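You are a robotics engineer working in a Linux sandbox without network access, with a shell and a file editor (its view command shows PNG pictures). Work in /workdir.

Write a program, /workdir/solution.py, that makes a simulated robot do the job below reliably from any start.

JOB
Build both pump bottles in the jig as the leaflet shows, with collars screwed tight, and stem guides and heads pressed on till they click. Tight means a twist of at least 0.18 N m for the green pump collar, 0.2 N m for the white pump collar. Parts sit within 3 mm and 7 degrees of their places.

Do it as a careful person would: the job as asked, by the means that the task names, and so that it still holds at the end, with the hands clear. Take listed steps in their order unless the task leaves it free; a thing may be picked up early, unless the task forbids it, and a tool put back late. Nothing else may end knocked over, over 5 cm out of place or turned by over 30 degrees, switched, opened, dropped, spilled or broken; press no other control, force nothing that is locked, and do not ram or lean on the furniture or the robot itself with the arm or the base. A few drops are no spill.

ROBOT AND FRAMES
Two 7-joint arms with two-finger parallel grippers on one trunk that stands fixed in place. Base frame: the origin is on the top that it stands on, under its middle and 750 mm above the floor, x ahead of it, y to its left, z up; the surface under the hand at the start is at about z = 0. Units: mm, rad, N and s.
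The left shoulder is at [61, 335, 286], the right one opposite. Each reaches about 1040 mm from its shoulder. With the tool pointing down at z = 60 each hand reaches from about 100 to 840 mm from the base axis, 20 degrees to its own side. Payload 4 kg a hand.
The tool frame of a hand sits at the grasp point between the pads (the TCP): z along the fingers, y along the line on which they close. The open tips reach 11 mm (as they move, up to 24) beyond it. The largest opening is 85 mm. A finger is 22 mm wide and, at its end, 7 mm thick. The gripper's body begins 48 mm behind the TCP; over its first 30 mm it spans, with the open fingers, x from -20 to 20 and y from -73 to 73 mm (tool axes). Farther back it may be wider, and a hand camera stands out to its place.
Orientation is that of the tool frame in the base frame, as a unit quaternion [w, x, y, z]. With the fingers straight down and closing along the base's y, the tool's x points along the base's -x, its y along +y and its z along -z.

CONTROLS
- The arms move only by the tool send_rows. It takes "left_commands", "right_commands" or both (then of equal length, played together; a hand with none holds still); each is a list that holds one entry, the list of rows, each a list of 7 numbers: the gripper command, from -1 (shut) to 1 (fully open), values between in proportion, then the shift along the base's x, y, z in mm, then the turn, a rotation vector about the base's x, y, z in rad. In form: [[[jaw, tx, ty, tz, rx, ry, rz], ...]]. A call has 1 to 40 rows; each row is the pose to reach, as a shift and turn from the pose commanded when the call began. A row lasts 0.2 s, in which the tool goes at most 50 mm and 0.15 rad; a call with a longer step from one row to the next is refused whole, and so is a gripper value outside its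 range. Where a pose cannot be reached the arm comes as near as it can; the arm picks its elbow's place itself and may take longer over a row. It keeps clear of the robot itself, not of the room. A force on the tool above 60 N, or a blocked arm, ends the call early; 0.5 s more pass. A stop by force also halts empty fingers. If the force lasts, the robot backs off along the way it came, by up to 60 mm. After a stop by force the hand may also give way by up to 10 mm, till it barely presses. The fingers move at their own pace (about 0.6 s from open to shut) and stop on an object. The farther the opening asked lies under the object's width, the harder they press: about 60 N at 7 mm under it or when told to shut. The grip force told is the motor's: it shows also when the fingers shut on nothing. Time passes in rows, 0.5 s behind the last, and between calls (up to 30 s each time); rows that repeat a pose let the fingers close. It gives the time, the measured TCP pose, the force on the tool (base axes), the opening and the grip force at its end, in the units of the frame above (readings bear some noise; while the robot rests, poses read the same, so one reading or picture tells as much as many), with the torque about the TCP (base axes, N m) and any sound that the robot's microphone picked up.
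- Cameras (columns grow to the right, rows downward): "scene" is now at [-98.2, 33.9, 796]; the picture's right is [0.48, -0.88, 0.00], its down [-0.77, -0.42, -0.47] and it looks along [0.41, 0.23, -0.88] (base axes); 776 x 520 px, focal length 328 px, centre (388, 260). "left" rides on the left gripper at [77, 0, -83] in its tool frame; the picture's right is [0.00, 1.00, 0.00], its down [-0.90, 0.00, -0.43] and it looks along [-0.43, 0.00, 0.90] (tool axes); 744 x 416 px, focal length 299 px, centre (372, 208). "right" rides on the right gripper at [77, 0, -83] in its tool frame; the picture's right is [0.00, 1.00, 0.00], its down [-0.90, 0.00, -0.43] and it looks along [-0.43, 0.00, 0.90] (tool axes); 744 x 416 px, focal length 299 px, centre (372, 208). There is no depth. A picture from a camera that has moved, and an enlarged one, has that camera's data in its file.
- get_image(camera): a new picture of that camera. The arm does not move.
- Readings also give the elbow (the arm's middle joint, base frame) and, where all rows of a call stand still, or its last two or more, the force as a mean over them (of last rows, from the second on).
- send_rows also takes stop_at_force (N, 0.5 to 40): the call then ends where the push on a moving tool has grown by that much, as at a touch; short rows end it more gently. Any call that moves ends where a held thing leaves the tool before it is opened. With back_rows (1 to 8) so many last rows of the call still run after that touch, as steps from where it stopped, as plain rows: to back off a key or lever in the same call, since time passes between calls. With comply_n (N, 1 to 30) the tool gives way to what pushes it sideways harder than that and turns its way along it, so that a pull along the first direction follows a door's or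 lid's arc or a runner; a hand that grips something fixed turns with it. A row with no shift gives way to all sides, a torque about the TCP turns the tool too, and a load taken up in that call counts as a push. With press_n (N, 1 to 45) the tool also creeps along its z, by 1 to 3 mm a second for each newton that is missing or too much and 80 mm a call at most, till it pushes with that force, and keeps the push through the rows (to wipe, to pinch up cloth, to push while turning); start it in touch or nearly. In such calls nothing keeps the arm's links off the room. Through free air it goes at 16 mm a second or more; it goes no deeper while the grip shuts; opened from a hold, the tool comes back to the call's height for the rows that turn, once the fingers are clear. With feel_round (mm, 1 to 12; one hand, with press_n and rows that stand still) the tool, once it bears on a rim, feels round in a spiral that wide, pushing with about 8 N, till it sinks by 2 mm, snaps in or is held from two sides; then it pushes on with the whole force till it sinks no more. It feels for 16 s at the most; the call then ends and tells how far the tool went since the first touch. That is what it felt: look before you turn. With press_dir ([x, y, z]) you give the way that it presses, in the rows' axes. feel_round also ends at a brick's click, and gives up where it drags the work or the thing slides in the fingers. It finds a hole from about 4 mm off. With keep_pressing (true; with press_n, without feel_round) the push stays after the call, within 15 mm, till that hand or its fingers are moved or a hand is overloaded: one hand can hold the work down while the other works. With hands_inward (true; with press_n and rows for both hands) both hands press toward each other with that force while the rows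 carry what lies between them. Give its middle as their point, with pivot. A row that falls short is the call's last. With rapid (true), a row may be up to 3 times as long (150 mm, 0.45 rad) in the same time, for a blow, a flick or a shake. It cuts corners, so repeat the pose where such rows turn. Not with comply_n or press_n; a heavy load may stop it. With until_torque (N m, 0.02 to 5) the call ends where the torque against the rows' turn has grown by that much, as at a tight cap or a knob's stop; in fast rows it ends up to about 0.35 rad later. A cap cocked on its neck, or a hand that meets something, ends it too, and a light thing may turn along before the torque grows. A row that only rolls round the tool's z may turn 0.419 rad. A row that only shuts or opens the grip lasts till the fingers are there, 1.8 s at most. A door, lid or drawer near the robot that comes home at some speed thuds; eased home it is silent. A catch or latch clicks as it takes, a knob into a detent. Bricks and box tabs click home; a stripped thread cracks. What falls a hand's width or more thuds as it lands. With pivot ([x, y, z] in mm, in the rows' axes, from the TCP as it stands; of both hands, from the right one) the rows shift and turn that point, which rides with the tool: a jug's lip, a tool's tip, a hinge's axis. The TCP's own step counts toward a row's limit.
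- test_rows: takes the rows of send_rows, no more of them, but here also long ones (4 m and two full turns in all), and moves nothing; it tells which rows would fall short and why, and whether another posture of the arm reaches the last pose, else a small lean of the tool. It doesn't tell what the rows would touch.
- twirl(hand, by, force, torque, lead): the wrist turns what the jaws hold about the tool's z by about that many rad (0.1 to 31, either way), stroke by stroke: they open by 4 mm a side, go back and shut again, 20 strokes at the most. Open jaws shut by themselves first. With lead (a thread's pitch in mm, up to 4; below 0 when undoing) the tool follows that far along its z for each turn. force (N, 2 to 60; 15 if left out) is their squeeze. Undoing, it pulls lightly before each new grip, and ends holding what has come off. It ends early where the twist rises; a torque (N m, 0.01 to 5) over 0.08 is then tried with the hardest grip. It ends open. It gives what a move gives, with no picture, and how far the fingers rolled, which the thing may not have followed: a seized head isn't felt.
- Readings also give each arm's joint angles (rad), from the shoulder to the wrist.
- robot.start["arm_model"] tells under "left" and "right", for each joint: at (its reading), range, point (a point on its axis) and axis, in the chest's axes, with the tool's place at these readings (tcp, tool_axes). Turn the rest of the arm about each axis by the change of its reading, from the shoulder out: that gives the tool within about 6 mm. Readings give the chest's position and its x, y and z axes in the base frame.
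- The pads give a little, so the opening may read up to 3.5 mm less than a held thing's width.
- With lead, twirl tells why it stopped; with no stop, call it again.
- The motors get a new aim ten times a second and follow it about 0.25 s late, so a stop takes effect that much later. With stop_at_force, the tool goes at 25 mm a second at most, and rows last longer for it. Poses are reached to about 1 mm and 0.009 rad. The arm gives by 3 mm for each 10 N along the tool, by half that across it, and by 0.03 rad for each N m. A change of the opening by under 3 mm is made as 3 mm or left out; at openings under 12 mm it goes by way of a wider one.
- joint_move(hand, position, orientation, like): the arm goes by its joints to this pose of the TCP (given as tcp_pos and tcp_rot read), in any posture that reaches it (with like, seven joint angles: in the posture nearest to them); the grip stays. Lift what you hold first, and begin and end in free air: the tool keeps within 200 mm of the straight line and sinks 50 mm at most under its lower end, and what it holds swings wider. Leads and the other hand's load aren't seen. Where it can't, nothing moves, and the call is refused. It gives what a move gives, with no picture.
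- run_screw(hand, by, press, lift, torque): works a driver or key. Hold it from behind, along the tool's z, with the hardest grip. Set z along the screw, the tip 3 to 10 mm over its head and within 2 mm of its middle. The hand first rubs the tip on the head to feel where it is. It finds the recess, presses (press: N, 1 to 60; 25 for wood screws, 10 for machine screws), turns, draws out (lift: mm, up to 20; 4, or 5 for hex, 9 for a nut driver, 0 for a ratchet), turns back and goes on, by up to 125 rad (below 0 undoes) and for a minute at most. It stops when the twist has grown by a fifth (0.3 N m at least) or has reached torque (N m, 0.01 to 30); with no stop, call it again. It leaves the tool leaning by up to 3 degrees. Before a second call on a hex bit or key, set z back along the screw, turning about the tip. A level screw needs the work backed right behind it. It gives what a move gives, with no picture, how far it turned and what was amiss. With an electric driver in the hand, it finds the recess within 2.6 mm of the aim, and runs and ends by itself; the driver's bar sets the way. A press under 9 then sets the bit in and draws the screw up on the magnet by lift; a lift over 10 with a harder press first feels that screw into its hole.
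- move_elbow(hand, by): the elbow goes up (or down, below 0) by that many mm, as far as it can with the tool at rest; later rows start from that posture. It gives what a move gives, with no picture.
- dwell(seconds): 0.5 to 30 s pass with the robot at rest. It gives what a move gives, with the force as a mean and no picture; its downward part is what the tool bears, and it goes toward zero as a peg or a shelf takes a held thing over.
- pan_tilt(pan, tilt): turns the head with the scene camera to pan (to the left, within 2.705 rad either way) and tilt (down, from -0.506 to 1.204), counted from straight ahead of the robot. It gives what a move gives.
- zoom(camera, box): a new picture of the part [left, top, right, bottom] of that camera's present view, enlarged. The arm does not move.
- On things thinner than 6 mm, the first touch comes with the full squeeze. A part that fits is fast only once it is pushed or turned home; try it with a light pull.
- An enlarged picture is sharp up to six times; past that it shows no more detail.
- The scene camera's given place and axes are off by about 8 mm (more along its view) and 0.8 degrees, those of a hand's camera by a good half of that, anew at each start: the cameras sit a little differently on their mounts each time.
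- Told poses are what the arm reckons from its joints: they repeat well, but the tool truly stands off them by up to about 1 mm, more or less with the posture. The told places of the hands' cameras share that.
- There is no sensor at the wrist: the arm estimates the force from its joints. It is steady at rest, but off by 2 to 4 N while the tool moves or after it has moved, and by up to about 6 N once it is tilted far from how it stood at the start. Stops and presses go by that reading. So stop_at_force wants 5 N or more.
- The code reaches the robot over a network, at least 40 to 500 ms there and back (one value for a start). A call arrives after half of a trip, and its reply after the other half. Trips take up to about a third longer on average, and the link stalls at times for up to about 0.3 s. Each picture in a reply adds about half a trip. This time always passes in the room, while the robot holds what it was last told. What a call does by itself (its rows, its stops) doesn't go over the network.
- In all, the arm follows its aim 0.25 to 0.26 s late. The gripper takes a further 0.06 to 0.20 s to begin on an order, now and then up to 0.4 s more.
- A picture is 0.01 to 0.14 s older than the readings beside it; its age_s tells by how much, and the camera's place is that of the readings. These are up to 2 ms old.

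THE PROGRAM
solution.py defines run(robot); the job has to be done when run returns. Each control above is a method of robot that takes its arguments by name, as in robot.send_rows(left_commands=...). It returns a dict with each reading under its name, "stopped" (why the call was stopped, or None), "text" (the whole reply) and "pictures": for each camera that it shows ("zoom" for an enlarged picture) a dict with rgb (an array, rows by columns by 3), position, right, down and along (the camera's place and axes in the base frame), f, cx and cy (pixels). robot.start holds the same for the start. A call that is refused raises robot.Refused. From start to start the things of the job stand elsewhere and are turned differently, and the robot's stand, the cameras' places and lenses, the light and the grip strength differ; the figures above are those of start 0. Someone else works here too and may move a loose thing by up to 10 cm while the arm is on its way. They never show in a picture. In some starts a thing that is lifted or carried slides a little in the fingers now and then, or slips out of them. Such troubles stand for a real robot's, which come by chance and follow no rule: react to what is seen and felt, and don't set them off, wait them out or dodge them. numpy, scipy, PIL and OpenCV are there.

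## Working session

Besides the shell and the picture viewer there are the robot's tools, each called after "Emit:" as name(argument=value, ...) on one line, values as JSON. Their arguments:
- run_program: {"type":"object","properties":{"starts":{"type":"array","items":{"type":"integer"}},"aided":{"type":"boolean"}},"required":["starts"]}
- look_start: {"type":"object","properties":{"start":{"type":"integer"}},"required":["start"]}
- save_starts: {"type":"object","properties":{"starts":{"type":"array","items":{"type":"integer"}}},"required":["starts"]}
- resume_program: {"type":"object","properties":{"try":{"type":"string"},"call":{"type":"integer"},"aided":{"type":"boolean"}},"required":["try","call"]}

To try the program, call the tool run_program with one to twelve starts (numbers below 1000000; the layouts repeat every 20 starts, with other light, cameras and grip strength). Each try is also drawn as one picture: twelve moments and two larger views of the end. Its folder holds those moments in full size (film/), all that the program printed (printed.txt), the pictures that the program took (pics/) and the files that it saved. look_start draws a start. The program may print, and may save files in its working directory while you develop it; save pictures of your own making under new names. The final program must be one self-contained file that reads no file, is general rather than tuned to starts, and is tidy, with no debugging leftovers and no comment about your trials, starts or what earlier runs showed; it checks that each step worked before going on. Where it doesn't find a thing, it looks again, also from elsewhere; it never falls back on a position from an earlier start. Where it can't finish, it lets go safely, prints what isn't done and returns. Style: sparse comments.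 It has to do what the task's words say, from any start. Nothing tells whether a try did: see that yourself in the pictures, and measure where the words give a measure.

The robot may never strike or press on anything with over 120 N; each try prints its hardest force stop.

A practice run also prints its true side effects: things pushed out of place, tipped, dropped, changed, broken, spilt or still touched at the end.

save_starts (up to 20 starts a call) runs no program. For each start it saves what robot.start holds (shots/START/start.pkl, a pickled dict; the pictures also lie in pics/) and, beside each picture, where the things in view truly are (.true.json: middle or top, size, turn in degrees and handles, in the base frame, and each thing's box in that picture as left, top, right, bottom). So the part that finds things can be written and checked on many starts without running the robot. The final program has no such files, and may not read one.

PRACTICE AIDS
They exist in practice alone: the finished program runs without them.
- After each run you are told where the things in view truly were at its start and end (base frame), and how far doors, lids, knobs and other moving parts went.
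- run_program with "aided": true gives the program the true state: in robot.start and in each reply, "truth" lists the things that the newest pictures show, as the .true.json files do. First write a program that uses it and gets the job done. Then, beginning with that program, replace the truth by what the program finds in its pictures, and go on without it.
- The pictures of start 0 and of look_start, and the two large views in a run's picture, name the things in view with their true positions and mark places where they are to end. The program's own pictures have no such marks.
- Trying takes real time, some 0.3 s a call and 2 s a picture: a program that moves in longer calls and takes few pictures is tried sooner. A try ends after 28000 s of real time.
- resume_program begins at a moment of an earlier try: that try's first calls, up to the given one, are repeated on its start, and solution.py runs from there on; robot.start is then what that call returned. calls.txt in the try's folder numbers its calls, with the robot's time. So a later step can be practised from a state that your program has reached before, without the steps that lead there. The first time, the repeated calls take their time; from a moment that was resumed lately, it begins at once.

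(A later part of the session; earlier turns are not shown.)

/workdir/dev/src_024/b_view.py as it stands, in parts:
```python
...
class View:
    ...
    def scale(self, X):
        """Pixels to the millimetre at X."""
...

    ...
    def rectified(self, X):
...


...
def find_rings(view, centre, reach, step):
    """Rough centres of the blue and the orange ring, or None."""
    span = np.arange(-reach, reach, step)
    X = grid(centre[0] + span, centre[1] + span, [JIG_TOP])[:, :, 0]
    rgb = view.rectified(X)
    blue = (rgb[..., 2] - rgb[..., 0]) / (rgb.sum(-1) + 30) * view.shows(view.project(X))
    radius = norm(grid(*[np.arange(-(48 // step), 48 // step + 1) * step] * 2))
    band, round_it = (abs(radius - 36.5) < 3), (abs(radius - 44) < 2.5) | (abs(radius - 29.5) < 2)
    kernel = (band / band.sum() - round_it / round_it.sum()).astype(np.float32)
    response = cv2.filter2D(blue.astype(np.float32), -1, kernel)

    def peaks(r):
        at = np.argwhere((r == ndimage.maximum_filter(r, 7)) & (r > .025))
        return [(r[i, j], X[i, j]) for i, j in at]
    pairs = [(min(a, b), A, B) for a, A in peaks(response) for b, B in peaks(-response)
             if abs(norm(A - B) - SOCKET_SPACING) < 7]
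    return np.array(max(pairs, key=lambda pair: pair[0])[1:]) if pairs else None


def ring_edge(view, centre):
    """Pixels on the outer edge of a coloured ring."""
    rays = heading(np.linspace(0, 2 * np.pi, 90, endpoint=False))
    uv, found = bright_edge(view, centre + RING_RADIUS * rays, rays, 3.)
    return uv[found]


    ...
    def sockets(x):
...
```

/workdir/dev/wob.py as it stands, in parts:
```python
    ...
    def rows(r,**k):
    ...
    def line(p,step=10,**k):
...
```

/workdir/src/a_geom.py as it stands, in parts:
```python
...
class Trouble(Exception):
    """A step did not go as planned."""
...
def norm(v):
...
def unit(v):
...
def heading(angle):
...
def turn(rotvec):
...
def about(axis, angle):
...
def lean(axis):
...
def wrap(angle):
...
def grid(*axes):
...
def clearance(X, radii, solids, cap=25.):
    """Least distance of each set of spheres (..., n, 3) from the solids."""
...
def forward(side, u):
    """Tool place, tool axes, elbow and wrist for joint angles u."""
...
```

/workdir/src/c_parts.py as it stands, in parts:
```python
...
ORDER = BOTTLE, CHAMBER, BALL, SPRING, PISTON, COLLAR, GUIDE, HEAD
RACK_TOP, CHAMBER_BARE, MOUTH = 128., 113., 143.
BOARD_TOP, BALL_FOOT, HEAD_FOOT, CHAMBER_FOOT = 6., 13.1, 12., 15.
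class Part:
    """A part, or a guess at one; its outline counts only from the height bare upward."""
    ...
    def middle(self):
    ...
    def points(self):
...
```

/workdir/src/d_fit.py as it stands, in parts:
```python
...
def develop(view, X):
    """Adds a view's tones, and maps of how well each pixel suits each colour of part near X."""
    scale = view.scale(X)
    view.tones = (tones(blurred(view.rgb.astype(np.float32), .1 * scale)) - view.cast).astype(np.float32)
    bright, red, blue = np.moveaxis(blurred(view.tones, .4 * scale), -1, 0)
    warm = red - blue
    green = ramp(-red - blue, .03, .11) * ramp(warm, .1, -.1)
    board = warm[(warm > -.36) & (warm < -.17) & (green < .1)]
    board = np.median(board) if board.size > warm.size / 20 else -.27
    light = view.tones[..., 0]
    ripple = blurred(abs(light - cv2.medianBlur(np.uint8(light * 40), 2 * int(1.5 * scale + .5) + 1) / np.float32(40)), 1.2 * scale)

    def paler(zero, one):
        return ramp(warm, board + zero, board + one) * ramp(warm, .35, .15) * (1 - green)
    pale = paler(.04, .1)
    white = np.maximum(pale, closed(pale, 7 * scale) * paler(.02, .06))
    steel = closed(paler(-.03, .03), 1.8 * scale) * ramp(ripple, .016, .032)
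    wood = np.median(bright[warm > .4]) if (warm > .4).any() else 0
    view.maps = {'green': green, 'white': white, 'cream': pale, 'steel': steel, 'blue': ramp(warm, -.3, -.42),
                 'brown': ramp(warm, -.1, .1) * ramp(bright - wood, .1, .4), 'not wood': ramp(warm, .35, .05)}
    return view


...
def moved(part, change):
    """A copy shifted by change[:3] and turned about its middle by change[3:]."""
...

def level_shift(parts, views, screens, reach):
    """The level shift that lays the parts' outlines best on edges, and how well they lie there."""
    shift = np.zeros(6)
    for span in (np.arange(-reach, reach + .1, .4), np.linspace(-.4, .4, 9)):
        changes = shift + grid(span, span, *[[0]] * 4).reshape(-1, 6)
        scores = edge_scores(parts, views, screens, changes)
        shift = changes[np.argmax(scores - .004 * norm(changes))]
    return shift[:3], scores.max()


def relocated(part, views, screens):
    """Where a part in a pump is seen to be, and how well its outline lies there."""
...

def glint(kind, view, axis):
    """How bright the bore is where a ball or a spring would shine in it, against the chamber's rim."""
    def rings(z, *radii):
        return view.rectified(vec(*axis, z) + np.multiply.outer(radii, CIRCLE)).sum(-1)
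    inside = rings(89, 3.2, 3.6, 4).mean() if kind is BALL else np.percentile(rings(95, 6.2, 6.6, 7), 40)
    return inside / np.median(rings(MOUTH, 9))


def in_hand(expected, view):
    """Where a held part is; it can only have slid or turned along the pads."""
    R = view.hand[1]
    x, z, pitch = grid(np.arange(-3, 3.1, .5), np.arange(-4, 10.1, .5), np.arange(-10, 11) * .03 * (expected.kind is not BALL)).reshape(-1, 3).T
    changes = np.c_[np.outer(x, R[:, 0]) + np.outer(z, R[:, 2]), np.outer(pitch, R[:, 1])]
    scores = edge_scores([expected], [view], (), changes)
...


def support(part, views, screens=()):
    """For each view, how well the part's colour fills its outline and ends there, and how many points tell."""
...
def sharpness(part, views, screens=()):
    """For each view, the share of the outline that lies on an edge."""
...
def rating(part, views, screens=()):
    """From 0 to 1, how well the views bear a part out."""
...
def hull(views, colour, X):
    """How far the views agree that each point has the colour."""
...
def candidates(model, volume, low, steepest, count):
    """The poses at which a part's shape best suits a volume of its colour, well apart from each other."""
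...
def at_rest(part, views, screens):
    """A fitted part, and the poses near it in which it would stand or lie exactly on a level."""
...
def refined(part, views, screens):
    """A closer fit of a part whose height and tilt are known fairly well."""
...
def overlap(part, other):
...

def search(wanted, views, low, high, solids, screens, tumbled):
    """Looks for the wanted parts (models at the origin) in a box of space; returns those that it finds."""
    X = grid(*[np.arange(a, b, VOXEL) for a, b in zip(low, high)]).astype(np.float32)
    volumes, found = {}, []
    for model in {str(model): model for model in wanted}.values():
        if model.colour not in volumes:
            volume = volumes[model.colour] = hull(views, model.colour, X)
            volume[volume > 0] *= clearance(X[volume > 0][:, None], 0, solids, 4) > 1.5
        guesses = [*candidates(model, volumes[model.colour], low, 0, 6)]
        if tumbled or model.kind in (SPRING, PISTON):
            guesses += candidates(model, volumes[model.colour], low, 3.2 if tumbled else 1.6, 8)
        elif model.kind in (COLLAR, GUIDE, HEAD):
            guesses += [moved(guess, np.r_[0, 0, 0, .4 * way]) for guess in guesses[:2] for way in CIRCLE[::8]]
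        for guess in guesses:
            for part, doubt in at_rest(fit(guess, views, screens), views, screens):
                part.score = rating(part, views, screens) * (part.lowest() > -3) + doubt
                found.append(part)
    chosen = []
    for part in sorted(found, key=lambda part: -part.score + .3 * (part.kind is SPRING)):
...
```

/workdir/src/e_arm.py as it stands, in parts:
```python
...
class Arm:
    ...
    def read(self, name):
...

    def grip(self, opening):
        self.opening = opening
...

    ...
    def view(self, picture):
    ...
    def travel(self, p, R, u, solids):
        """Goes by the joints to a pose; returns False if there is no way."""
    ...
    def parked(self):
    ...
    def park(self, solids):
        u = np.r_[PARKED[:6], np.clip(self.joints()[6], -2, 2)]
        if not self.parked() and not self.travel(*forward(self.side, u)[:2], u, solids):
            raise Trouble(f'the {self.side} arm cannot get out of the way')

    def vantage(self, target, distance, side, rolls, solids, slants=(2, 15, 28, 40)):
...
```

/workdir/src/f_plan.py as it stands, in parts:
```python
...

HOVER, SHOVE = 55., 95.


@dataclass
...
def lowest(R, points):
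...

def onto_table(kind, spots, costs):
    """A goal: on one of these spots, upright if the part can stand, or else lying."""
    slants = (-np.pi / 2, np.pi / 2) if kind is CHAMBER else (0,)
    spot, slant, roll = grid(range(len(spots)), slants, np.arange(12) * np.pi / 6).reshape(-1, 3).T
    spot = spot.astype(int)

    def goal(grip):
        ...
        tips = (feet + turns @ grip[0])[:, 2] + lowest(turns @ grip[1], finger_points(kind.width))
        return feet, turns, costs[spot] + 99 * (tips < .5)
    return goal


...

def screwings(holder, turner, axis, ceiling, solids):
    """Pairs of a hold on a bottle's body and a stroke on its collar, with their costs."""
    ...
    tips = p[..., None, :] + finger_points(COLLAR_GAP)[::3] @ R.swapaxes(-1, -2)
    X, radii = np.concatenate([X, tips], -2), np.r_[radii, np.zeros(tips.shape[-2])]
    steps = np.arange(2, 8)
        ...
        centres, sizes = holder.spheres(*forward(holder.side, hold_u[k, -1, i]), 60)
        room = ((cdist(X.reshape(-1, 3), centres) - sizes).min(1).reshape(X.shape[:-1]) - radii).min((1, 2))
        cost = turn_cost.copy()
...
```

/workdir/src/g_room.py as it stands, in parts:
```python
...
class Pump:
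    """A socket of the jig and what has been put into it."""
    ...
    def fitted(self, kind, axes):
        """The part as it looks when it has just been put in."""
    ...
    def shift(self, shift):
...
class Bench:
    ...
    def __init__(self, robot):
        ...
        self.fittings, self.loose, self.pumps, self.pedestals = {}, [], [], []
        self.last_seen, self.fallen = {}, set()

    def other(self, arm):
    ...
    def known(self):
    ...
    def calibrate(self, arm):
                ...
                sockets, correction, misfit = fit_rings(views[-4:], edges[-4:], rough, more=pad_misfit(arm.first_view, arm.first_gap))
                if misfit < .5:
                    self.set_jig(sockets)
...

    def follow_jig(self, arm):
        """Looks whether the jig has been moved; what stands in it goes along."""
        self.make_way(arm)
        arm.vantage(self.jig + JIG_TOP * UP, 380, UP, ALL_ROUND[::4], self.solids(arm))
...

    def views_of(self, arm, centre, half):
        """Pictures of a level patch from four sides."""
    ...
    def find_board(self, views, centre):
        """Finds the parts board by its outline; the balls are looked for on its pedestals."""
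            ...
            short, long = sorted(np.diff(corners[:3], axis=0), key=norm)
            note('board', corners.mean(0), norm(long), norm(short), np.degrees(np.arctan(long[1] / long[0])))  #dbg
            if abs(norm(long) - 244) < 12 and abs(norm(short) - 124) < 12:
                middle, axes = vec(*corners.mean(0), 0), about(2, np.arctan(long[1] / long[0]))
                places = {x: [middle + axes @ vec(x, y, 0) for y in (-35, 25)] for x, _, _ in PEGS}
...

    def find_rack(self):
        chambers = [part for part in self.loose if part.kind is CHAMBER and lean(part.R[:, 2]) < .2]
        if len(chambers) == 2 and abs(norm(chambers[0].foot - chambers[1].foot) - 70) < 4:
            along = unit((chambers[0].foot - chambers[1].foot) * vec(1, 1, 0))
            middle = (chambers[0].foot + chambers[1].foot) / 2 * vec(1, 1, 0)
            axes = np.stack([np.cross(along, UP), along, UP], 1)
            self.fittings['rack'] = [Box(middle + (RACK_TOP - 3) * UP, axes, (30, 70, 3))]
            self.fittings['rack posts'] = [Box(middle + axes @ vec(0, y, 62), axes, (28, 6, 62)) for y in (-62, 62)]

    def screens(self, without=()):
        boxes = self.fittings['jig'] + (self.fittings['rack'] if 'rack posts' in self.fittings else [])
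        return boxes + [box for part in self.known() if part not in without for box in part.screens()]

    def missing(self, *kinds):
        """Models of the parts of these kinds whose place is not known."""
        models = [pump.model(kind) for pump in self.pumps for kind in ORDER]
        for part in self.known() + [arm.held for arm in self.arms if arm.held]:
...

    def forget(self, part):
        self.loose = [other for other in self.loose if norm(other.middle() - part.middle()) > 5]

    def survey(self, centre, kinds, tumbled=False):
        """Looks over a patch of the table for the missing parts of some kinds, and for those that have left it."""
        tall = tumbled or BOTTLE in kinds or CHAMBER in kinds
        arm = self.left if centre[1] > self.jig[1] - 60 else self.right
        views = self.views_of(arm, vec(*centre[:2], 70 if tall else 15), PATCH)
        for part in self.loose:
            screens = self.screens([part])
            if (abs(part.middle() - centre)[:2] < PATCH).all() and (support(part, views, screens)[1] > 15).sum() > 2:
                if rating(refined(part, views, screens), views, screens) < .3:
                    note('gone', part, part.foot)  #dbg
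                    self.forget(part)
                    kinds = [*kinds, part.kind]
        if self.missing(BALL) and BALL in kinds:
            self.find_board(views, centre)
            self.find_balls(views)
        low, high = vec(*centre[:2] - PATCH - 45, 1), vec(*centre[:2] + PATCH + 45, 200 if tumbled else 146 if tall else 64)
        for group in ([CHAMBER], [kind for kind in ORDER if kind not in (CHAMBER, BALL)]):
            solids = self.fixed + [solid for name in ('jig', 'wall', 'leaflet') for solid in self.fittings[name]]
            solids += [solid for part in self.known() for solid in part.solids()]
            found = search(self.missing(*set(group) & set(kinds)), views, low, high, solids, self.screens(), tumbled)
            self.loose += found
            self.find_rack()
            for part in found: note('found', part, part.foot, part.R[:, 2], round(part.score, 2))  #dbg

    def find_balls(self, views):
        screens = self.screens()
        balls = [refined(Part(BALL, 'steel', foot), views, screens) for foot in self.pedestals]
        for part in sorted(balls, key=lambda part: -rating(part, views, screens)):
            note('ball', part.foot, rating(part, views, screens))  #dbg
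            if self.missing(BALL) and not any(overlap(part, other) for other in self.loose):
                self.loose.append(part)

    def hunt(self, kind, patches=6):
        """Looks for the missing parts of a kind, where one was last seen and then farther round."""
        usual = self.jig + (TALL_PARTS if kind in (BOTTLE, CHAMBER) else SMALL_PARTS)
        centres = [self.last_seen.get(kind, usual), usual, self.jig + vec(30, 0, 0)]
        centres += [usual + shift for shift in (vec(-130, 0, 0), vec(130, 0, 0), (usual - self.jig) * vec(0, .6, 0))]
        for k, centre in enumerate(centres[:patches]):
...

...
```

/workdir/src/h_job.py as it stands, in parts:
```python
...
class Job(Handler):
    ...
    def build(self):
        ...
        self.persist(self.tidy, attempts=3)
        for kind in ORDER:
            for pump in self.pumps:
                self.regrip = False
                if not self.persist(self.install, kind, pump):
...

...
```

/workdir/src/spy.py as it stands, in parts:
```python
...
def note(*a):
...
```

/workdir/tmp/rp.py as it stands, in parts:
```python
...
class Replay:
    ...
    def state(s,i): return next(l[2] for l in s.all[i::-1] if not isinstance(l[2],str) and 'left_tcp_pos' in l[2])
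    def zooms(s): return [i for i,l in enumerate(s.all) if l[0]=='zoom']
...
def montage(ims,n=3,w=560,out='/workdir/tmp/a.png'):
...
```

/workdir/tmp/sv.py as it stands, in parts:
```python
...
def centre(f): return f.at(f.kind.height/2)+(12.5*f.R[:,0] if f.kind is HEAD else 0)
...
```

```bash
cd /workdir && cat > tmp/c1.py <<'E'
from tmp.rp import *
def chain(side,u):
    p,R,e,w=forward(side,u); f=np.linspace(0,1,12)[:,None]
    return [SHOULDER[side]+f*(e-SHOULDER[side]), e+f*(w-e), w+f*(p-90*R[:,2]-w)]
for d in sorted(glob.glob('runs/02[45]_*')):
    r=Replay(d); t=open(d+'/out.txt').read()
    for m in re.finditer(r'\[(\d+) \d+s\]\s+hold',t):
        i=int(m.group(1)); j=next(k for k in range(i,i+5) if r.all[k][0]=='joint_move')
        while r.all[j+1][0]=='joint_move' and not isinstance(r.all[j][2],str): j+=1
        k=r.all[j][1]; h=k['hand']; o='left' if h=='right' else 'right'
        A=chain(h,vec(*k['like'])*JOINT_SIGNS[h]); B=chain(o,vec(*r.state(j)[o+'_joint angles'])*JOINT_SIGNS[o])
        print(d[-3:],'turner',h,'REFUSED' if isinstance(r.all[j][2],str) else 'ok',np.array([[cdist(a,b).min() for b in B] for a in A]).round().astype(int).tolist(), re.findall(r'screw plan (\S+)',t[:m.start()])[-1])
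E
python3 -m tmp.c1; cat tmp/t.py tmp/sim.py tmp/dr.sh; ls tmp/scene*
```

```text
t19 turner right ok [[419, 554, 549], [207, 276, 405], [123, 236, 215]] 4.6
t19 turner right ok [[164, 154, 253], [158, 151, 308], [209, 271, 197]] 2.6
rt9 turner right ok [[483, 572, 644], [211, 274, 394], [175, 264, 198]] 3.0
rt9 turner right ok [[164, 154, 252], [157, 150, 307], [209, 271, 197]] 2.6
203 turner right ok [[441, 573, 614], [187, 270, 372], [141, 252, 186]] 3.7
203 turner right REFUSED [[156, 156, 287], [135, 133, 317], [155, 254, 186]] 3.5
205 turner right ok [[485, 522, 582], [176, 240, 399], [134, 240, 208]] 2.2
205 turner left ok [[530, 522, 394], [289, 287, 393], [288, 264, 198]] 2.4
208 turner right ok [[414, 540, 557], [176, 237, 401], [118, 227, 211]] 3.2
208 turner right ok [[163, 154, 252], [157, 151, 308], [208, 271, 197]] 2.6
209 turner right ok [[415, 540, 557], [177, 238, 402], [118, 228, 211]] 3.6
209 turner right ok [[165, 156, 253], [159, 152, 309], [209, 271, 197]] 2.6
212 turner right ok [[527, 632, 672], [244, 337, 420], [137, 296, 209]] 5.9
212 turner right ok [[525, 567, 555], [228, 361, 428], [132, 291, 221]] 3.8
from tmp.dry import *
for s in map(int,sys.argv[1:]):
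    j=cached(s)
    j.loose=[p for p in j.loose if p.kind in (GUIDE,HEAD)]
    for pump in j.pumps:
        for kind in ORDER[:6]: pump.parts[kind]=Part(kind,'x',vec(*pump.axis,kind.seat))
    for pump in j.pumps:
        t=time.time(); solids=j.solids(None,list(pump.parts.values()))
        for h in j.arms:
            o=list(screwings(h,j.other(h),pump.axis,j.ceiling(),solids))
            if not o: print(s,pump.glass,h.side,'none'); continue
            c,_,(hp,hR,hu),p,(tp,tR,tu),L=min(o,key=lambda x:x[0])
            print(s,pump.glass,pump.axis.round(),h.side,len(o),'%.1f'%c,'hold',-hR[:,2],'cam',hR[2,0].round(1),hu.round(1),'turn',-tR[:,2],tu.round(1),'len %.1f'%L,'%.0fs'%(time.time()-t))
"""kinematic dry run of dev/s1 on the saved starts (no pictures)"""
from tmp.rp import *
import tmp.rp as m
class Dry:
    class Refused(Exception): pass
    def __init__(s,i):
        s.start=pickle.load(open(f'shots/{i}/start.pkl','rb')); s.log=[]; s.t=0; s.n=0; s.s=dict(s.start)
    def joint_move(s,hand,position,orientation,like):
        u=vec(*like)*JOINT_SIGNS[hand]; s.t+=1+2*abs(vec(*like)-s.s[hand+'_joint angles']).max(); s.n+=1
        r={hand+'_tcp_pos':position,hand+'_tcp_rot':orientation,hand+'_joint angles':like,hand+'_elbow':forward(hand,u)[2],'stopped':None}; s.s.update(r); return r
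if __name__=='__main__':
  m.note=lambda *a:None
  for i in range(20):
    r=Dry(i); b=Bench(r); b.find_jig(); o=[]
    try:
      for arm,c,d in ((b.right,vec(50,-195,15),290),(b.left,vec(50,185,80),330)):
        b.make_way(arm); roll=np.pi/2 if arm is b.left else -np.pi/2
        for way,shift in ((1,-115),(1,55),(-1,55),(-1,-115)):
            arm.vantage(b.jig+vec(0,shift,32),235,UP,[way*roll],b.solids(arm)); C=arm.R@arm.mount; o.append('%d/%d'%(np.degrees(np.arctan2(C[1,0],C[0,0])),np.degrees(lean(-C[:,2]))))
        o.append('|')
        for az in np.radians([-45,45,135,-135]):
            arm.vantage(b.jig+c,d,unit(UP+.55*heading(az)),[0,np.pi],b.solids(arm)); e=arm.p+arm.R@CAMERA_PLACE-b.jig-c; o.append('(%d,%d)'%tuple(e[:2]))
    except Trouble as e: o.append(str(e))
    print(i,r.n,int(r.t),' '.join(o))
export OMP_NUM_THREADS=1 OPENBLAS_NUM_THREADS=1
python3 -m tmp.dry 100 121 143 105 106 9 > tmp/o1.txt 2>&1 & python3 -m tmp.dry 128 150 111 132 117 15 > tmp/o2.txt 2>&1; wait; cat tmp/o1.txt tmp/o2.txt | sed 's/np.float64//g; s/array//g; s/ s0.0//g'
tmp/scene100.pkl
tmp/scene105.pkl
tmp/scene106.pkl
tmp/scene111.pkl
tmp/scene117.pkl
tmp/scene121.pkl
tmp/scene128.pkl
tmp/scene132.pkl
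tmp/scene143.pkl
tmp/scene15.pkl
tmp/scene150.pkl
tmp/scene19.pkl
tmp/scene9.pkl
```

```bash
cd /workdir && for s in 203 205 208 209 212; do echo == $s; grep "stroke\|twist\|hold" runs/025_start$s/out.txt | sed 's/^\[[0-9]* [0-9]*s\] *//' | awk '/stroke/{printf "%s%s ",$2,($NF=="True"?"*":"")} /twist/{printf "<%s> ",$2} /hold/{printf "\nH %s %s: ",$2,$3}'; echo; done; cat > tmp/c1.py <<'E'
from tmp.rp import *
r=Replay('025_start208')
for i in list(range(482,512))+list(range(546,560)):
    n,k,rep=r.all[i]; s=r.state(i)
    print(i,n[:5],[x[:5] for x in k],s['left_finger_gap'],s['left_grasp_force'],s['left_wrist_torque'],'|',s['right_finger_gap'],s['right_grasp_force'],s['right_wrist_torque'],round(s['right_joint angles'][6],3),s['time'])
E
python3 -m tmp.c1
```

```text
== 203

H 56.9 18.1: 0.98 0.98 0.98 0.25* 0.98 0.98 0.98 0.98 0.98 0.98 0.98 0.42* <0.2> 0.06* <0.16> 0.09* <0.02> 0.08* <0.06> 0.03* <0.21> 0.97 0.02* <0.34> 
H 56.9 15.5: 
== 205

H 56.6 23.2: 0.98 0.98 0.98 0.98 0.98 0.98 0.98 0.98 0.97 0.77* <0.02> 0.85* <0.1> 0.02* <0.4> 
H 55.5 14.9: 0.99 0.98 0.99 0.98 0.98 0.98 0.98 0.98 0.98 0.98 0.19* <0.09> 0.21* <0.18> 0.05* <0.26> 0.04* <0.05> 0.03* <0.19> 0.04* <-0.04> 0.03* <0.09> 0.06* <0.27> 0.03* <0.48> 
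== 208

H 55.7 24.6: 0.98 0.98 0.98 0.97 0.98 0.98 0.98 0.36* <0.02> 0.98 0.98 0.98 0.24* <0.47> 
H 56.1 24.1: 0.98 0.98 0.98 0.98 0.98 0.98 0.98 0.97 0.98 0.98 0.05* <0.27> 0.03* <0.17> 0.06* <0.26> 0.03* <0.27> 0.04* <0.26> 0.03* <0.32> 
== 209

H 56.0 15.8: 0.98 0.87* 0.98 0.98 0.98 0.98 0.98 0.98 0.98 0.97 0.21* <0.24> 0.26* <0.22> 0.04* <0.27> 0.03* <0.39> 
H 56.4 18.7: 0.81* 0.98 0.98 0.98 0.98 0.98 0.98 0.98 0.99 0.98 0.91* <0.31> 
== 212

H 56.3 21.5: 0.59 0.59 0.59 0.59 0.59 0.59 0.59 0.59 0.36* 0.59 0.59 0.59 0.59 0.59 0.59 0.59 0.58 0.59 0.04* <0.39> 
H 56.3 21.3: 0.98 0.98 0.98 0.98 0.98 0.98 0.98 0.98 0.98 0.98 0.58* <0.22> 0.03* <0.37> 
482 send_ ['right'] 56.1 23.6 [0.3, 0.03, -0.02] | 40.0 0.0 [0.09, 0.06, -0.03] -0.016 980.0
483 send_ ['right'] 56.1 24.1 [0.33, 0.18, 0.03] | 29.3 29.2 [0.17, 0.18, -0.01] -0.012 981.2
484 send_ ['right', 'press', 'press', 'until'] 56.1 23.8 [0.28, 0.1, -0.11] | 29.3 29.6 [0.16, 0.08, 0.03] -0.806 984.2
485 send_ ['right'] 56.1 23.6 [0.33, 0.12, -0.1] | 29.3 29.2 [0.2, 0.04, 0.01] -0.808 985.3
486 send_ ['right'] 56.1 23.2 [0.3, 0.05, -0.04] | 40.5 0.0 [0.07, -0.02, 0.09] -0.81 986.7
487 send_ ['right'] 56.1 23.9 [0.34, 0.02, -0.08] | 40.5 0.0 [0.14, 0.18, 0.06] -0.026 989.4
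488 send_ ['right'] 56.1 23.6 [0.26, 0.14, -0.04] | 29.3 29.1 [0.1, 0.19, 0.03] -0.024 990.6
489 send_ ['right', 'press', 'press', 'until'] 56.1 24.2 [0.18, 0.16, -0.11] | 29.3 29.3 [0.13, 0.13, 0.1] -0.82 992.8
490 send_ ['right'] 56.1 24.0 [0.19, 0.18, -0.26] | 29.3 29.3 [0.19, 0.1, 0.05] -0.82 993.9
491 send_ ['right'] 56.1 24.0 [0.22, 0.1, -0.17] | 40.5 0.1 [-0.08, -0.04, 0.04] -0.822 995.7
492 send_ ['right'] 57.2 30.2 [0.26, 0.07, -0.15] | 40.5 0.0 [0.19, 0.1, 0.03] -0.014 998.4
493 send_ ['right'] 57.2 31.1 [0.06, -0.03, -0.32] | 29.3 24.8 [0.23, 0.29, 0.08] -0.014 999.8
494 send_ ['right', 'press', 'press', 'until'] 57.2 30.9 [0.36, -0.05, 0.18] | 29.3 28.6 [0.32, 0.0, -0.45] -0.051 1000.8
495 send_ ['right'] 57.2 30.2 [0.58, -0.09, -0.31] | 28.8 26.0 [-0.16, -0.06, 0.31] -0.152 1002.4
496 dwell ['secon'] 57.2 30.5 [0.49, -0.14, -0.35] | 28.8 26.3 [-0.1, -0.03, 0.35] -0.154 1003.5
497 dwell ['secon'] 57.2 30.9 [0.59, 0.02, -0.24] | 28.8 25.5 [-0.14, -0.16, 0.23] -0.154 1004.7
498 dwell ['secon'] 57.2 30.2 [0.34, -0.21, -0.3] | 28.8 26.2 [0.1, 0.06, 0.28] -0.154 1005.8
499 send_ ['right'] 57.2 30.3 [0.46, -0.11, 0.02] | 39.6 0.0 [-0.01, -0.01, 0.0] -0.162 1007.0
500 dwell ['secon'] 57.2 30.6 [0.49, -0.08, 0.05] | 39.6 0.0 [-0.01, -0.01, 0.01] -0.161 1008.2
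501 dwell ['secon'] 57.2 30.8 [0.44, -0.09, 0.01] | 39.6 0.0 [-0.01, -0.03, 0.01] -0.161 1009.3
502 dwell ['secon'] 57.2 30.0 [0.46, -0.09, 0.03] | 39.6 0.0 [-0.01, -0.02, 0.02] -0.161 1010.4
503 send_ ['right'] 57.2 29.8 [0.46, -0.1, 0.01] | 39.6 0.1 [0.08, 0.09, 0.04] -0.007 1011.7
504 send_ ['right'] 57.2 30.6 [0.23, -0.04, -0.05] | 29.3 34.8 [0.21, 0.06, 0.15] -0.007 1013.3
505 send_ ['right', 'press', 'press', 'until'] 57.2 30.8 [0.65, -0.22, 0.62] | 29.3 30.5 [0.01, 0.26, -0.45] -0.031 1014.2
506 send_ ['right'] 57.2 30.7 [0.56, 0.01, -0.15] | 28.8 28.5 [0.05, -0.06, 0.3] -0.134 1015.9
507 dwell ['secon'] 57.2 30.3 [0.56, 0.25, 0.02] | 28.8 28.6 [0.01, -0.26, 0.18] -0.136 1017.0
508 dwell ['secon'] 57.2 29.9 [0.54, -0.17, -0.07] | 28.8 27.8 [0.02, 0.1, 0.24] -0.138 1018.2
509 dwell ['secon'] 57.2 30.8 [0.52, 0.18, 0.12] | 28.8 27.3 [0.09, -0.2, 0.04] -0.14 1019.3
510 send_ ['right'] 57.2 30.2 [0.44, -0.03, 0.09] | 40.0 0.1 [0.04, 0.0, -0.03] -0.147 1020.5
511 dwell ['secon'] 57.2 30.2 [0.43, -0.03, 0.09] | 40.0 0.1 [0.04, 0.02, -0.03] -0.147 1021.7
546 dwell ['secon'] 57.2 29.8 [0.44, -0.07, 0.0] | 39.6 0.0 [0.3, 0.29, -0.01] -0.145 1064.7
547 send_ ['right'] 57.2 30.1 [0.45, -0.04, -0.01] | 39.6 0.0 [0.16, 0.05, 0.08] 0.002 1066.0
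548 send_ ['right'] 57.2 30.1 [0.53, 0.01, -0.02] | 29.3 50.8 [-0.13, 0.14, -0.05] 0.002 1067.7
549 send_ ['right', 'press', 'press', 'until'] 57.2 30.0 [0.73, 0.1, 0.36] | 29.3 50.2 [0.08, 0.06, -0.4] -0.026 1068.7
550 send_ ['right'] 57.2 30.4 [0.51, -0.5, -0.7] | 28.8 48.3 [0.25, 0.31, 0.75] -0.133 1070.3
551 dwell ['secon'] 57.2 30.3 [0.77, 0.17, -0.27] | 28.8 48.1 [-0.01, -0.19, 0.29] -0.136 1071.4
552 dwell ['secon'] 57.2 30.1 [0.4, -0.18, -0.57] | 28.8 47.7 [0.26, 0.21, 0.57] -0.138 1072.6
553 dwell ['secon'] 57.2 30.3 [0.52, 0.01, -0.4] | 28.8 47.8 [-0.03, 0.09, 0.3] -0.14 1073.7
554 send_ ['right'] 57.2 29.7 [0.39, -0.1, -0.05] | 40.5 0.2 [0.08, 0.14, 0.06] -0.145 1074.9
555 dwell ['secon'] 57.2 29.6 [0.42, -0.13, -0.06] | 40.5 0.0 [0.07, 0.16, 0.06] -0.145 1076.1
556 dwell ['secon'] 57.2 29.9 [0.41, -0.08, -0.04] | 40.5 0.1 [0.06, 0.14, 0.06] -0.145 1077.2
557 dwell ['secon'] 57.2 29.8 [0.42, -0.11, -0.05] | 40.5 0.0 [0.06, 0.15, 0.07] -0.145 1078.3
558 send_ ['right'] 57.2 30.1 [0.41, -0.09, -0.08] | 40.5 0.1 [0.05, 0.11, 0.04] -0.007 1079.6
559 send_ ['right'] 57.2 30.0 [0.4, -0.07, -0.06] | 40.5 0.1 [0.11, 0.14, -0.14] 0.002 1081.0
```

```bash
cd /workdir && grep -n "grip\|jaw" runs/014*/solution.py | head -20; cat > tmp/c1.py <<'E'
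from tmp.rp import *
import collections, tmp.rp as m
res=collections.defaultdict(list); ims=[]
for d in sorted(glob.glob('runs/025_*')):
    r=Replay(d); t=open(d+'/out.txt').read()
    for x in re.finditer(r'\[(\d+) \d+s\]\s+check (\w* ?)(chamber|piston|collar|guide|bottle) ',t):
        i=int(x.group(1)); kind=KINDS[x.group(3)]
        z=[k for k in r.zooms() if k<i][-2:]
        ax=vec(*map(float,re.findall(r'sight \[.*?\] [\d.]+ \[(.*?)\]',t[:x.start()])[-1].split()))
        V=[r.view(k) for k in z]; glass,trim=COLOURS[int(norm(r.sockets[1,:2]-ax)<10)]
        pump=Pump(glass,trim,vec(*ax,32))
        nxt={BOTTLE:CHAMBER,CHAMBER:PISTON,PISTON:COLLAR,COLLAR:GUIDE,GUIDE:HEAD}[kind]
        for k,tag in ((kind,'true'),(nxt,'absent')):
            part=pump.fitted(k,np.eye(3))
            if k is HEAD: continue
            W=[develop(v,part.middle()) for v in V]
            seen,score=relocated(part,W,[])
            res[k.name,tag].append((score,rating(seen,W,[]),sharpness(seen,W).mean()))
        if kind is PISTON and len(ims)<8: ims+=[v.rgb for v in V]
for k in sorted(res):
    a=np.array(res[k]); print(k,len(a),'min',a.min(0),'max',a.max(0))
montage(ims,4,450)
E
OMP_NUM_THREADS=1 python3 -m tmp.c1
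```

```text
12:        s.jaw={h:s.last[h+'_finger_gap'] for h in SH}
29:    def J(s,h): return float(np.clip(s.jaw[h]/42.5-1,-1,1))
31:        if gap is not None: s.jaw[h]=gap
42:    def grip(s,h,gap):
43:        s.jaw[h]=gap
128:    h='left'; A=Arm(b,h); b.jaw[h]=85; b.jaw['right']=85
141:    b.grip(h,0); b.show(h,'held'); b.shot('scene',[*S,100],200,'sc'); b.shot(h,None,None,'hold')
142:    h='right'; B=Arm(b,h); b.grip(h,42); B.jm([*S,215],-1.2); b.show(h,'over'); B.z(144,step=20); b.show(h,'down'); b.grip(h,0); b.show(h,'grip'); b.shot('scene',[*S,100],250,'sc'); tr(h)
('bottle', 'true') 22 min [0.78 0.51 0.78] max [0.92 0.92 0.92]
('chamber', 'absent') 22 min [0.55 0.03 0.48] max [0.76 0.55 0.75]
('chamber', 'true') 22 min [0.81 0.76 0.8 ] max [0.91 0.94 0.91]
('collar', 'absent') 11 min [0. 0. 0.] max [0.71 0.47 0.64]
('collar', 'true') 10 min [0.81 0.81 0.82] max [0.95 0.97 0.97]
('guide', 'absent') 10 min [0.52 0.38 0.48] max [0.64 0.5  0.6 ]
('guide', 'true') 7 min [0.53 0.48 0.52] max [0.78 0.59 0.75]
('piston', 'absent') 22 min [0.35 0.01 0.23] max [0.72 0.22 0.74]
('piston', 'true') 11 min [0.76 0.1  0.58] max [0.95 0.94 0.99]
```

View /workdir/tmp/a.png

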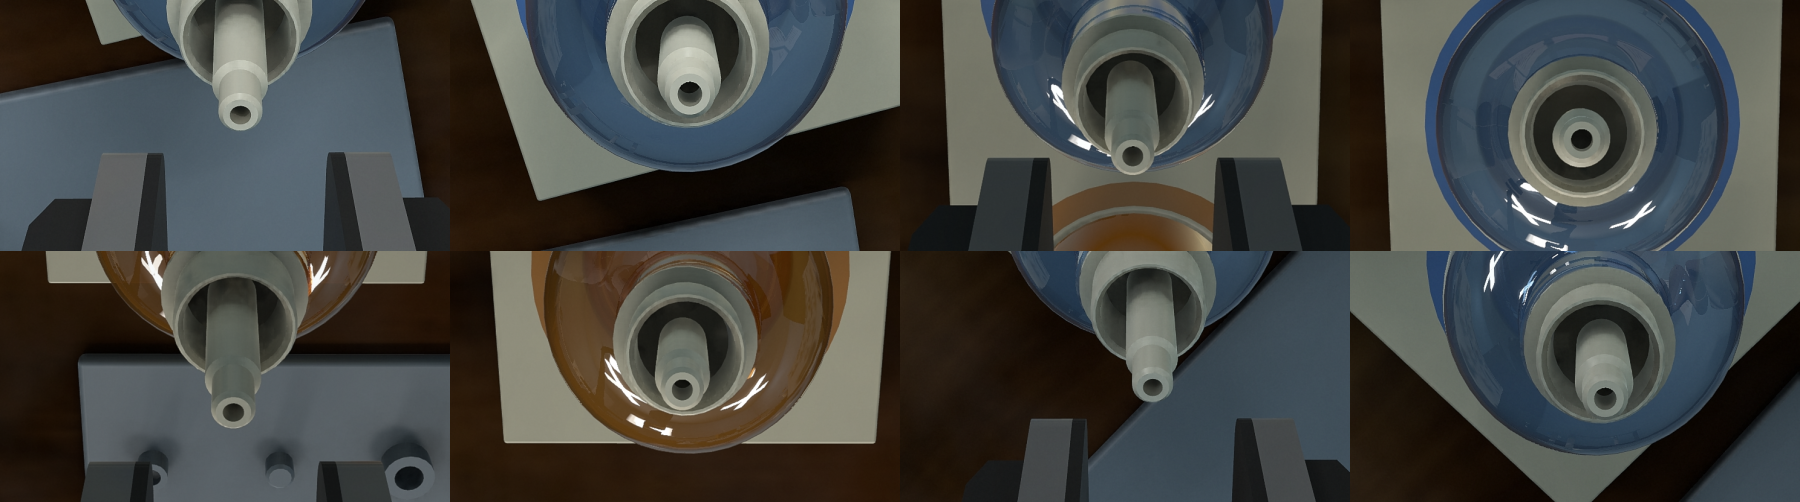

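```bash
cd /workdir && rm -rf dev/src_025 && cp -r src dev/src_025 && python3 - <<'E'
import re
def sub(f,a,b,n=1):
    s=open(f).read(); assert s.count(a)>=1,(f,a); open(f,'w').write(s.replace(a,b) if n==0 else s.replace(a,b,n))
B,C,D,E_,F,G,H=['src/'+x+'.py' for x in ('b_view','c_parts','d_fit','e_arm','f_plan','g_room','h_job')]
sub(B,"SOCKET_SPACING) < 7]","SOCKET_SPACING) < 13]")
sub(B,"rays, rays, 3.)","rays, rays, 5.)")
sub(C,"RACK_TOP, CHAMBER_BARE, MOUTH = 128., 113., 143.","RACK_TOP, CHAMBER_BARE, NECK, MOUTH = 128., 113., 130., 143.")
sub(D,"    scale = view.scale(X)\n    view.tones","    scale = min(view.scale(X), 30)\n    view.tones")
sub(D,'''def level_shift(parts, views, screens, reach):
    """The level shift that lays the parts' outlines best on edges, and how well they lie there."""''','''def level_shift(parts, views, screens, reach, doubt=.001):
    """The level shift that lays the parts' outlines best on edges, and how well they lie there."""''')
sub(D,"np.argmax(scores - .004 * norm(changes))]\n    return shift[:3]","np.argmax(scores - doubt * norm(changes) ** 2)]\n    return shift[:3]")
sub(D,'''def glint(kind, view, axis):
    """How bright the bore is where a ball or a spring would shine in it, against the chamber's rim."""
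    def rings(z, *radii):
        return view.rectified(vec(*axis, z) + np.multiply.outer(radii, CIRCLE)).sum(-1)
    inside = rings(89, 3.2, 3.6, 4).mean() if kind is BALL else np.percentile(rings(95, 6.2, 6.6, 7), 40)
    return inside / np.median(rings(MOUTH, 9))
''','''def glint(kind, view, axis):
    """How bright a chamber's dark floor is where a ball or a spring would cover it, against the wall round it."""
    def rings(*radii):
        return view.rectified(vec(*axis, SPRING.seat) + np.multiply.outer(radii, CIRCLE)).mean()
    return (rings(3.2, 3.6, 4) if kind is BALL else rings(5.7, 6.1, 6.5, 6.9, 7.3)) / rings(9, 9.5)
''')
sub(D,"np.arange(-4, 10.1, .5), np.arange(-10, 11) * .03 * (expected.kind is not BALL))","np.arange(-8, 8.1, .5), np.arange(-10, 11) * .03 * (expected.kind is not BALL))")
sub(D,'''    R = view.hand[1]
    x, z, pitch''','''    if expected.kind is SPRING:     # its coils give edges wherever it is
        return expected
    R = view.hand[1]
    x, z, pitch''')
s=open(D).read(); i=s.index('def search(')
s=s[:i]+'''def search(wanted, views, low, high, solids, screens, tumbled):
    """Yields what might be the wanted parts (models at the origin) in a box of space, each with a score."""
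    X = grid(*[np.arange(a, b, VOXEL) for a, b in zip(low, high)]).astype(np.float32)
    volumes = {}
    for model in {str(model): model for model in wanted}.values():
        if model.colour not in volumes:
            volume = volumes[model.colour] = hull(views, model.colour, X)
            volume[volume > 0] *= clearance(X[volume > 0][:, None], 0, solids, 4) > 1.5
        guesses = [*candidates(model, volumes[model.colour], low, 0, 6)]
        if tumbled or model.kind in (SPRING, PISTON):
            guesses += candidates(model, volumes[model.colour], low, 3.2 if tumbled else 1.6, 8)
        elif model.kind in (COLLAR, GUIDE, HEAD):
            guesses += [moved(guess, np.r_[0, 0, 0, .4 * way]) for guess in guesses[:2] for way in CIRCLE[::8]]
        for guess in guesses:
            for part, doubt in at_rest(fit(guess, views, screens), views, screens):
                part.score = rating(part, views, screens) + doubt
                yield part
'''
open(D,'w').write(s)

sub(E_,'''    def grip(self, opening):''','''    def wobble(self, point):
        """Presses lightly while the tool rocks round a point."""
        turns, lever = np.r_[.06 * heading(np.arange(9) * np.pi / 3), np.zeros((2, 3))], point - self.p
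        self.rows(np.c_[lever - turn(turns) @ lever, turns], press_n=6, press_dir=[0, 0, -1])

    def grip(self, opening):''')
sub(E_,'''        if not self.parked() and not self.travel(*forward(self.side, u)[:2], u, solids):
            raise Trouble(f'the {self.side} arm cannot get out of the way')
''','''        if self.parked() or self.travel(*forward(self.side, u)[:2], u, solids):
            return
        self.line(self.p + 80 * UP * (self.p[2] < 400))
        if not self.travel(*forward(self.side, u)[:2], u, solids):
            raise Trouble(f'the {self.side} arm cannot get out of the way')
''')

sub(F,'''def onto_table(kind, spots, costs):
    """A goal: on one of these spots, upright if the part can stand, or else lying."""
    slants = (-np.pi / 2, np.pi / 2) if kind is CHAMBER else (0,)
''','''def onto_table(kind, spots, costs, slants=None):
    """A goal: on one of these spots, at one of the slants; without any, upright if the part can stand, or else lying."""
    slants = slants or (LYING if kind is CHAMBER else (0,))
''')
sub(F,'''        return feet, turns, costs[spot] + 99 * (tips < .5)
''','''        drop = np.maximum(.5 - tips, 0)
        return feet + drop[:, None] * UP, turns, costs[spot] + 2 * drop + 99 * (drop > 8)
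''')
sub(F,"HOVER, SHOVE = 55., 95.\n","HOVER, SHOVE = 55., 95.\nLYING, LEANING = (-np.pi / 2, 0, np.pi / 2), (-2.4, -2, -1.2, -.8, -.4, .4, .8, 1.2, 2, 2.4, np.pi)\n".replace('(-np.pi / 2, 0, np.pi / 2)','(-np.pi / 2, np.pi / 2)'))
sub(F,"np.r_[radii, np.zeros(tips.shape[-2])]","np.r_[wary(radii), np.zeros(tips.shape[-2])]")
sub(F,"centres) - sizes).min(1)","centres) - wary(sizes)).min(1)")
sub(F,'''def screwings(holder''','''def wary(radii):
    """The robot wants more room between its two elbows than their size asks for."""
    return radii + 6 * (radii > 55)


def screwings(holder''')

sub(G,"self.last_seen, self.fallen = {}, set()","self.last_seen, self.fallen, self.vacated = {}, set(), []\n        self.jig_doubted = False")
sub(G,"if misfit < .5:","if misfit < .5 and abs(correction).max() < 25:")
sub(G,'''        """Looks whether the jig has been moved; what stands in it goes along."""
''','''        """Where there is doubt, looks whether the jig has been moved; what stands in it goes along."""
        if not self.jig_doubted:
            return
        self.jig_doubted = False
''')
sub(G,"np.degrees(np.arctan(long[1] / long[0])))  #dbg","np.degrees(np.arctan2(long[1], long[0])))  #dbg")
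sub(G,"middle, axes = vec(*corners.mean(0), 0), about(2, np.arctan(long[1] / long[0]))","middle, axes = vec(*corners.mean(0), 0), about(2, wrap(2 * np.arctan2(long[1], long[0])) / 2)")
s=open(G).read(); i=s.index('    def find_rack('); j=s.index('    def missing(')
s=s[:i]+'''    def find_rack(self):
        """Places the rack by the chambers that hang in it."""
        feet = [part.foot * vec(1, 1, 0) for part in self.loose if part.kind is CHAMBER and lean(part.R[:, 2]) < .2]
        if len(feet) == 2 and abs(norm(feet[0] - feet[1]) - 70) < 4:
            along, middle = unit(feet[0] - feet[1]), (feet[0] + feet[1]) / 2
            axes = np.stack([np.cross(along, UP), along, UP], 1)
            self.fittings['rack'] = [Box(middle + (RACK_TOP - 3) * UP, axes, (30, 70, 3))]
            self.fittings['rack posts'] = [Box(middle + axes @ vec(0, y, 62), axes, (28, 6, 62)) for y in (-62, 62)]
        elif feet and 'rack posts' not in self.fittings:
            self.fittings['rack'] = [Rod(foot, foot + RACK_TOP * UP, 45) for foot in feet]

    def screens(self, without=()):
        boxes = self.fittings['jig'] + (self.fittings['rack'] if 'rack posts' in self.fittings else [])
        return boxes + [box for part in self.known() if part not in without for box in part.screens()]

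'''+s[j:]
i=s.index('    def forget('); j=s.index('    def hunt(')
s=s[:i]+'''    def forget(self, part):
        """Notes that a loose part is no longer at its place."""
        self.loose = [other for other in self.loose if norm(other.middle() - part.middle()) > 5]
        self.last_seen[part.kind] = part.middle()
        self.vacated.append(part)

    def suspicion(self, part):
        """How often such a part has been found gone from this place."""
        return sum(other.kind is part.kind and norm(other.middle() - part.middle()) < 8 for other in self.vacated)

    def survey(self, centre, kinds, tumbled=False):
        """Looks over a patch of the table for the missing parts of some kinds, and for those that have left it."""
        tall = tumbled or BOTTLE in kinds or CHAMBER in kinds
        arm = self.left if centre[1] > self.jig[1] - 60 else self.right
        views = self.views_of(arm, vec(*centre[:2], 70 if tall else 15), PATCH)
        for part in self.loose:
            screens = self.screens([part])
            if (abs(part.middle() - centre)[:2] < PATCH).all() and (support(part, views, screens)[1] > 15).sum() > 2:
                if rating(refined(part, views, screens), views, screens) < .3 and part.kind is not BALL:
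                    note('gone', part, part.foot)  #dbg
                    self.forget(part)
                    kinds = [*kinds, part.kind]
        if self.missing(BALL) and BALL in kinds:
            self.find_board(views, centre)
            self.find_balls(views)
        low, high = vec(*centre[:2] - PATCH - 45, 1), vec(*centre[:2] + PATCH + 45, 200 if tumbled else 146 if tall else 64)
        for group in ([CHAMBER], [kind for kind in ORDER if kind not in (CHAMBER, BALL)]):
            solids = self.fixed + [solid for name in ('jig', 'wall', 'leaflet') for solid in self.fittings[name]]
            solids += [solid for part in self.known() for solid in part.solids()]
            found = search(self.missing(*set(group) & set(kinds)), views, low, high, solids, self.screens(), tumbled)
            self.admit([part for part in found if self.borne(part, solids)])
            self.find_rack()

    def borne(self, part, solids):
        """Whether a part so placed would neither stick in something nor float."""
        X = part.points()
        return clearance(X, 0, solids) > -3.5 and (part.lowest() < CHAMBER_FOOT + 3 or clearance(X, 0, self.solids()) < 3)

    def admit(self, found):
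        """Takes the likeliest of the parts found for the missing ones."""
        for part in found:
            part.score -= .15 * self.suspicion(part)
        self.found = found  #dbg
        for part in sorted(found, key=lambda part: -part.score + .3 * (part.kind is SPRING)):
            wanted = str(part) in map(str, self.missing(part.kind))
            if wanted and part.score > .45 and not any(overlap(part, other) or overlap(other, part) for other in self.loose):
                note('found', part, part.foot, part.R[:, 2], round(part.score, 2))  #dbg
                self.loose.append(part)

    def find_balls(self, views):
        screens = self.screens()
        for part in [refined(Part(BALL, 'steel', foot), views, screens) for foot in self.pedestals]:
            note('ball', part.foot, rating(part, views, screens))  #dbg
            if self.missing(BALL) and self.suspicion(part) < 2 and not any(overlap(part, other) for other in self.loose):
                self.loose.append(part)

'''+s[j:]
s=s.replace('''        for kind in ORDER:
            self.hunt(kind, 2)
''','')
open(G,'w').write(s)
E
grep -n "forget\|jig_doubted\|last_seen" src/h_job.py; cat tmp/sv.py | head -50
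```

```text
61:        self.forget(part)
62:        self.last_seen[kind], screens = part.middle(), self.screens()
76:        self.forget(seen)
134:        self.forget(part)
135:        self.last_seen[part.kind] = part.middle() + arm.p - p
158:                self.last_seen[arm.held.kind], arm.held = arm.p, None
190:            self.jig_doubted = True
249:        self.last_seen[kind], part = vec(*pump.axis, 0), pump.fitted(kind, self.spout_axes)
291:            self.forget(part)
326:        if self.jig_doubted:
327:            self.jig_doubted = False
366:        if self.jig_doubted:
367:            self.jig_doubted = False
426:        self.jig_doubted = False
# python3 -m tmp.sv RUN... : survey of recorded views against truth
from tmp.rp import *
import tmp.rp as m
from tmp.sim import Dry
m.note=lambda *a:None
def surveyed(run):
    r=Replay(run); z=r.zooms(); r.view(z[0]); s=int(run.split('start')[1])
    d=Dry(s%20); d.start=r.start; d.s=dict(r.start); j=Bench(d); j.find_jig(); j.set_jig(r.sockets); j.fence()
    j.pumps=[Pump(g,t,k) for (g,t),k in zip(COLOURS,j.sockets)]
    fits=[int(x) for x in re.findall(r'\[(\d+) \d+s\] fit',open(r.dir+'/out.txt').read())]
    Z=[[i for i in z if i>=f][:4] for f in fits] if '/023_' not in r.dir else [z[4:8],z[12:16]]
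    j.views_of=lambda arm,c,h:[develop(r.view(i),c) for i in Z[arm is j.left]]
    j.survey(j.jig+SMALL_PARTS,ORDER[2:]); j.survey(j.jig+TALL_PARTS,ORDER[:2])
    return r,j
def centre(f): return f.at(f.kind.height/2)+(12.5*f.R[:,0] if f.kind is HEAD else 0)
if __name__=='__main__':
  for run in sys.argv[1:]:
    t=time.time(); r,j=surveyed(run); out=[]; s=int(run.split('start')[1])
    first={}
    for l in r.all[:40]:
        if not isinstance(l[2],str):
            for x in l[2].get('truth') or []: first[x['name'],tuple(x['centre'])]=x
    for p in true_parts(first.values()):
        c=[f for f in j.loose if str(f)==str(p)]
        if not c: out.append(f'MISSING {p}'); continue
        f=min(c,key=lambda f:norm(centre(f)-p.t['centre'])); d=centre(f)-p.t['centre']; a=np.degrees(lean(f.R[:,2]))
        if norm(d[:2])>2.2 or abs(d[2])>.9 or abs(min(a,180-a)-min(p.t['tilt'],180-p.t['tilt']))>1 or 0<f.score<.6: out.append(f"{f} {norm(d[:2]):.1f},{d[2]:.1f} {a:.0f}/{p.t['tilt']} {f.score:.2f}")
    print(run,len(j.loose),f'{time.time()-t:.0f}s',' | '.join(out),flush=True)
    pickle.dump(dict(loose=[(p.kind.name,p.colour,p.foot,p.R,p.bare) for p in j.loose],fit={k:[(type(x).__name__,x.__dict__) for x in v] for k,v in j.fittings.items()},sockets=j.sockets,borders=j.borders),open(f'tmp/scene{s}.pkl','wb'))
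```

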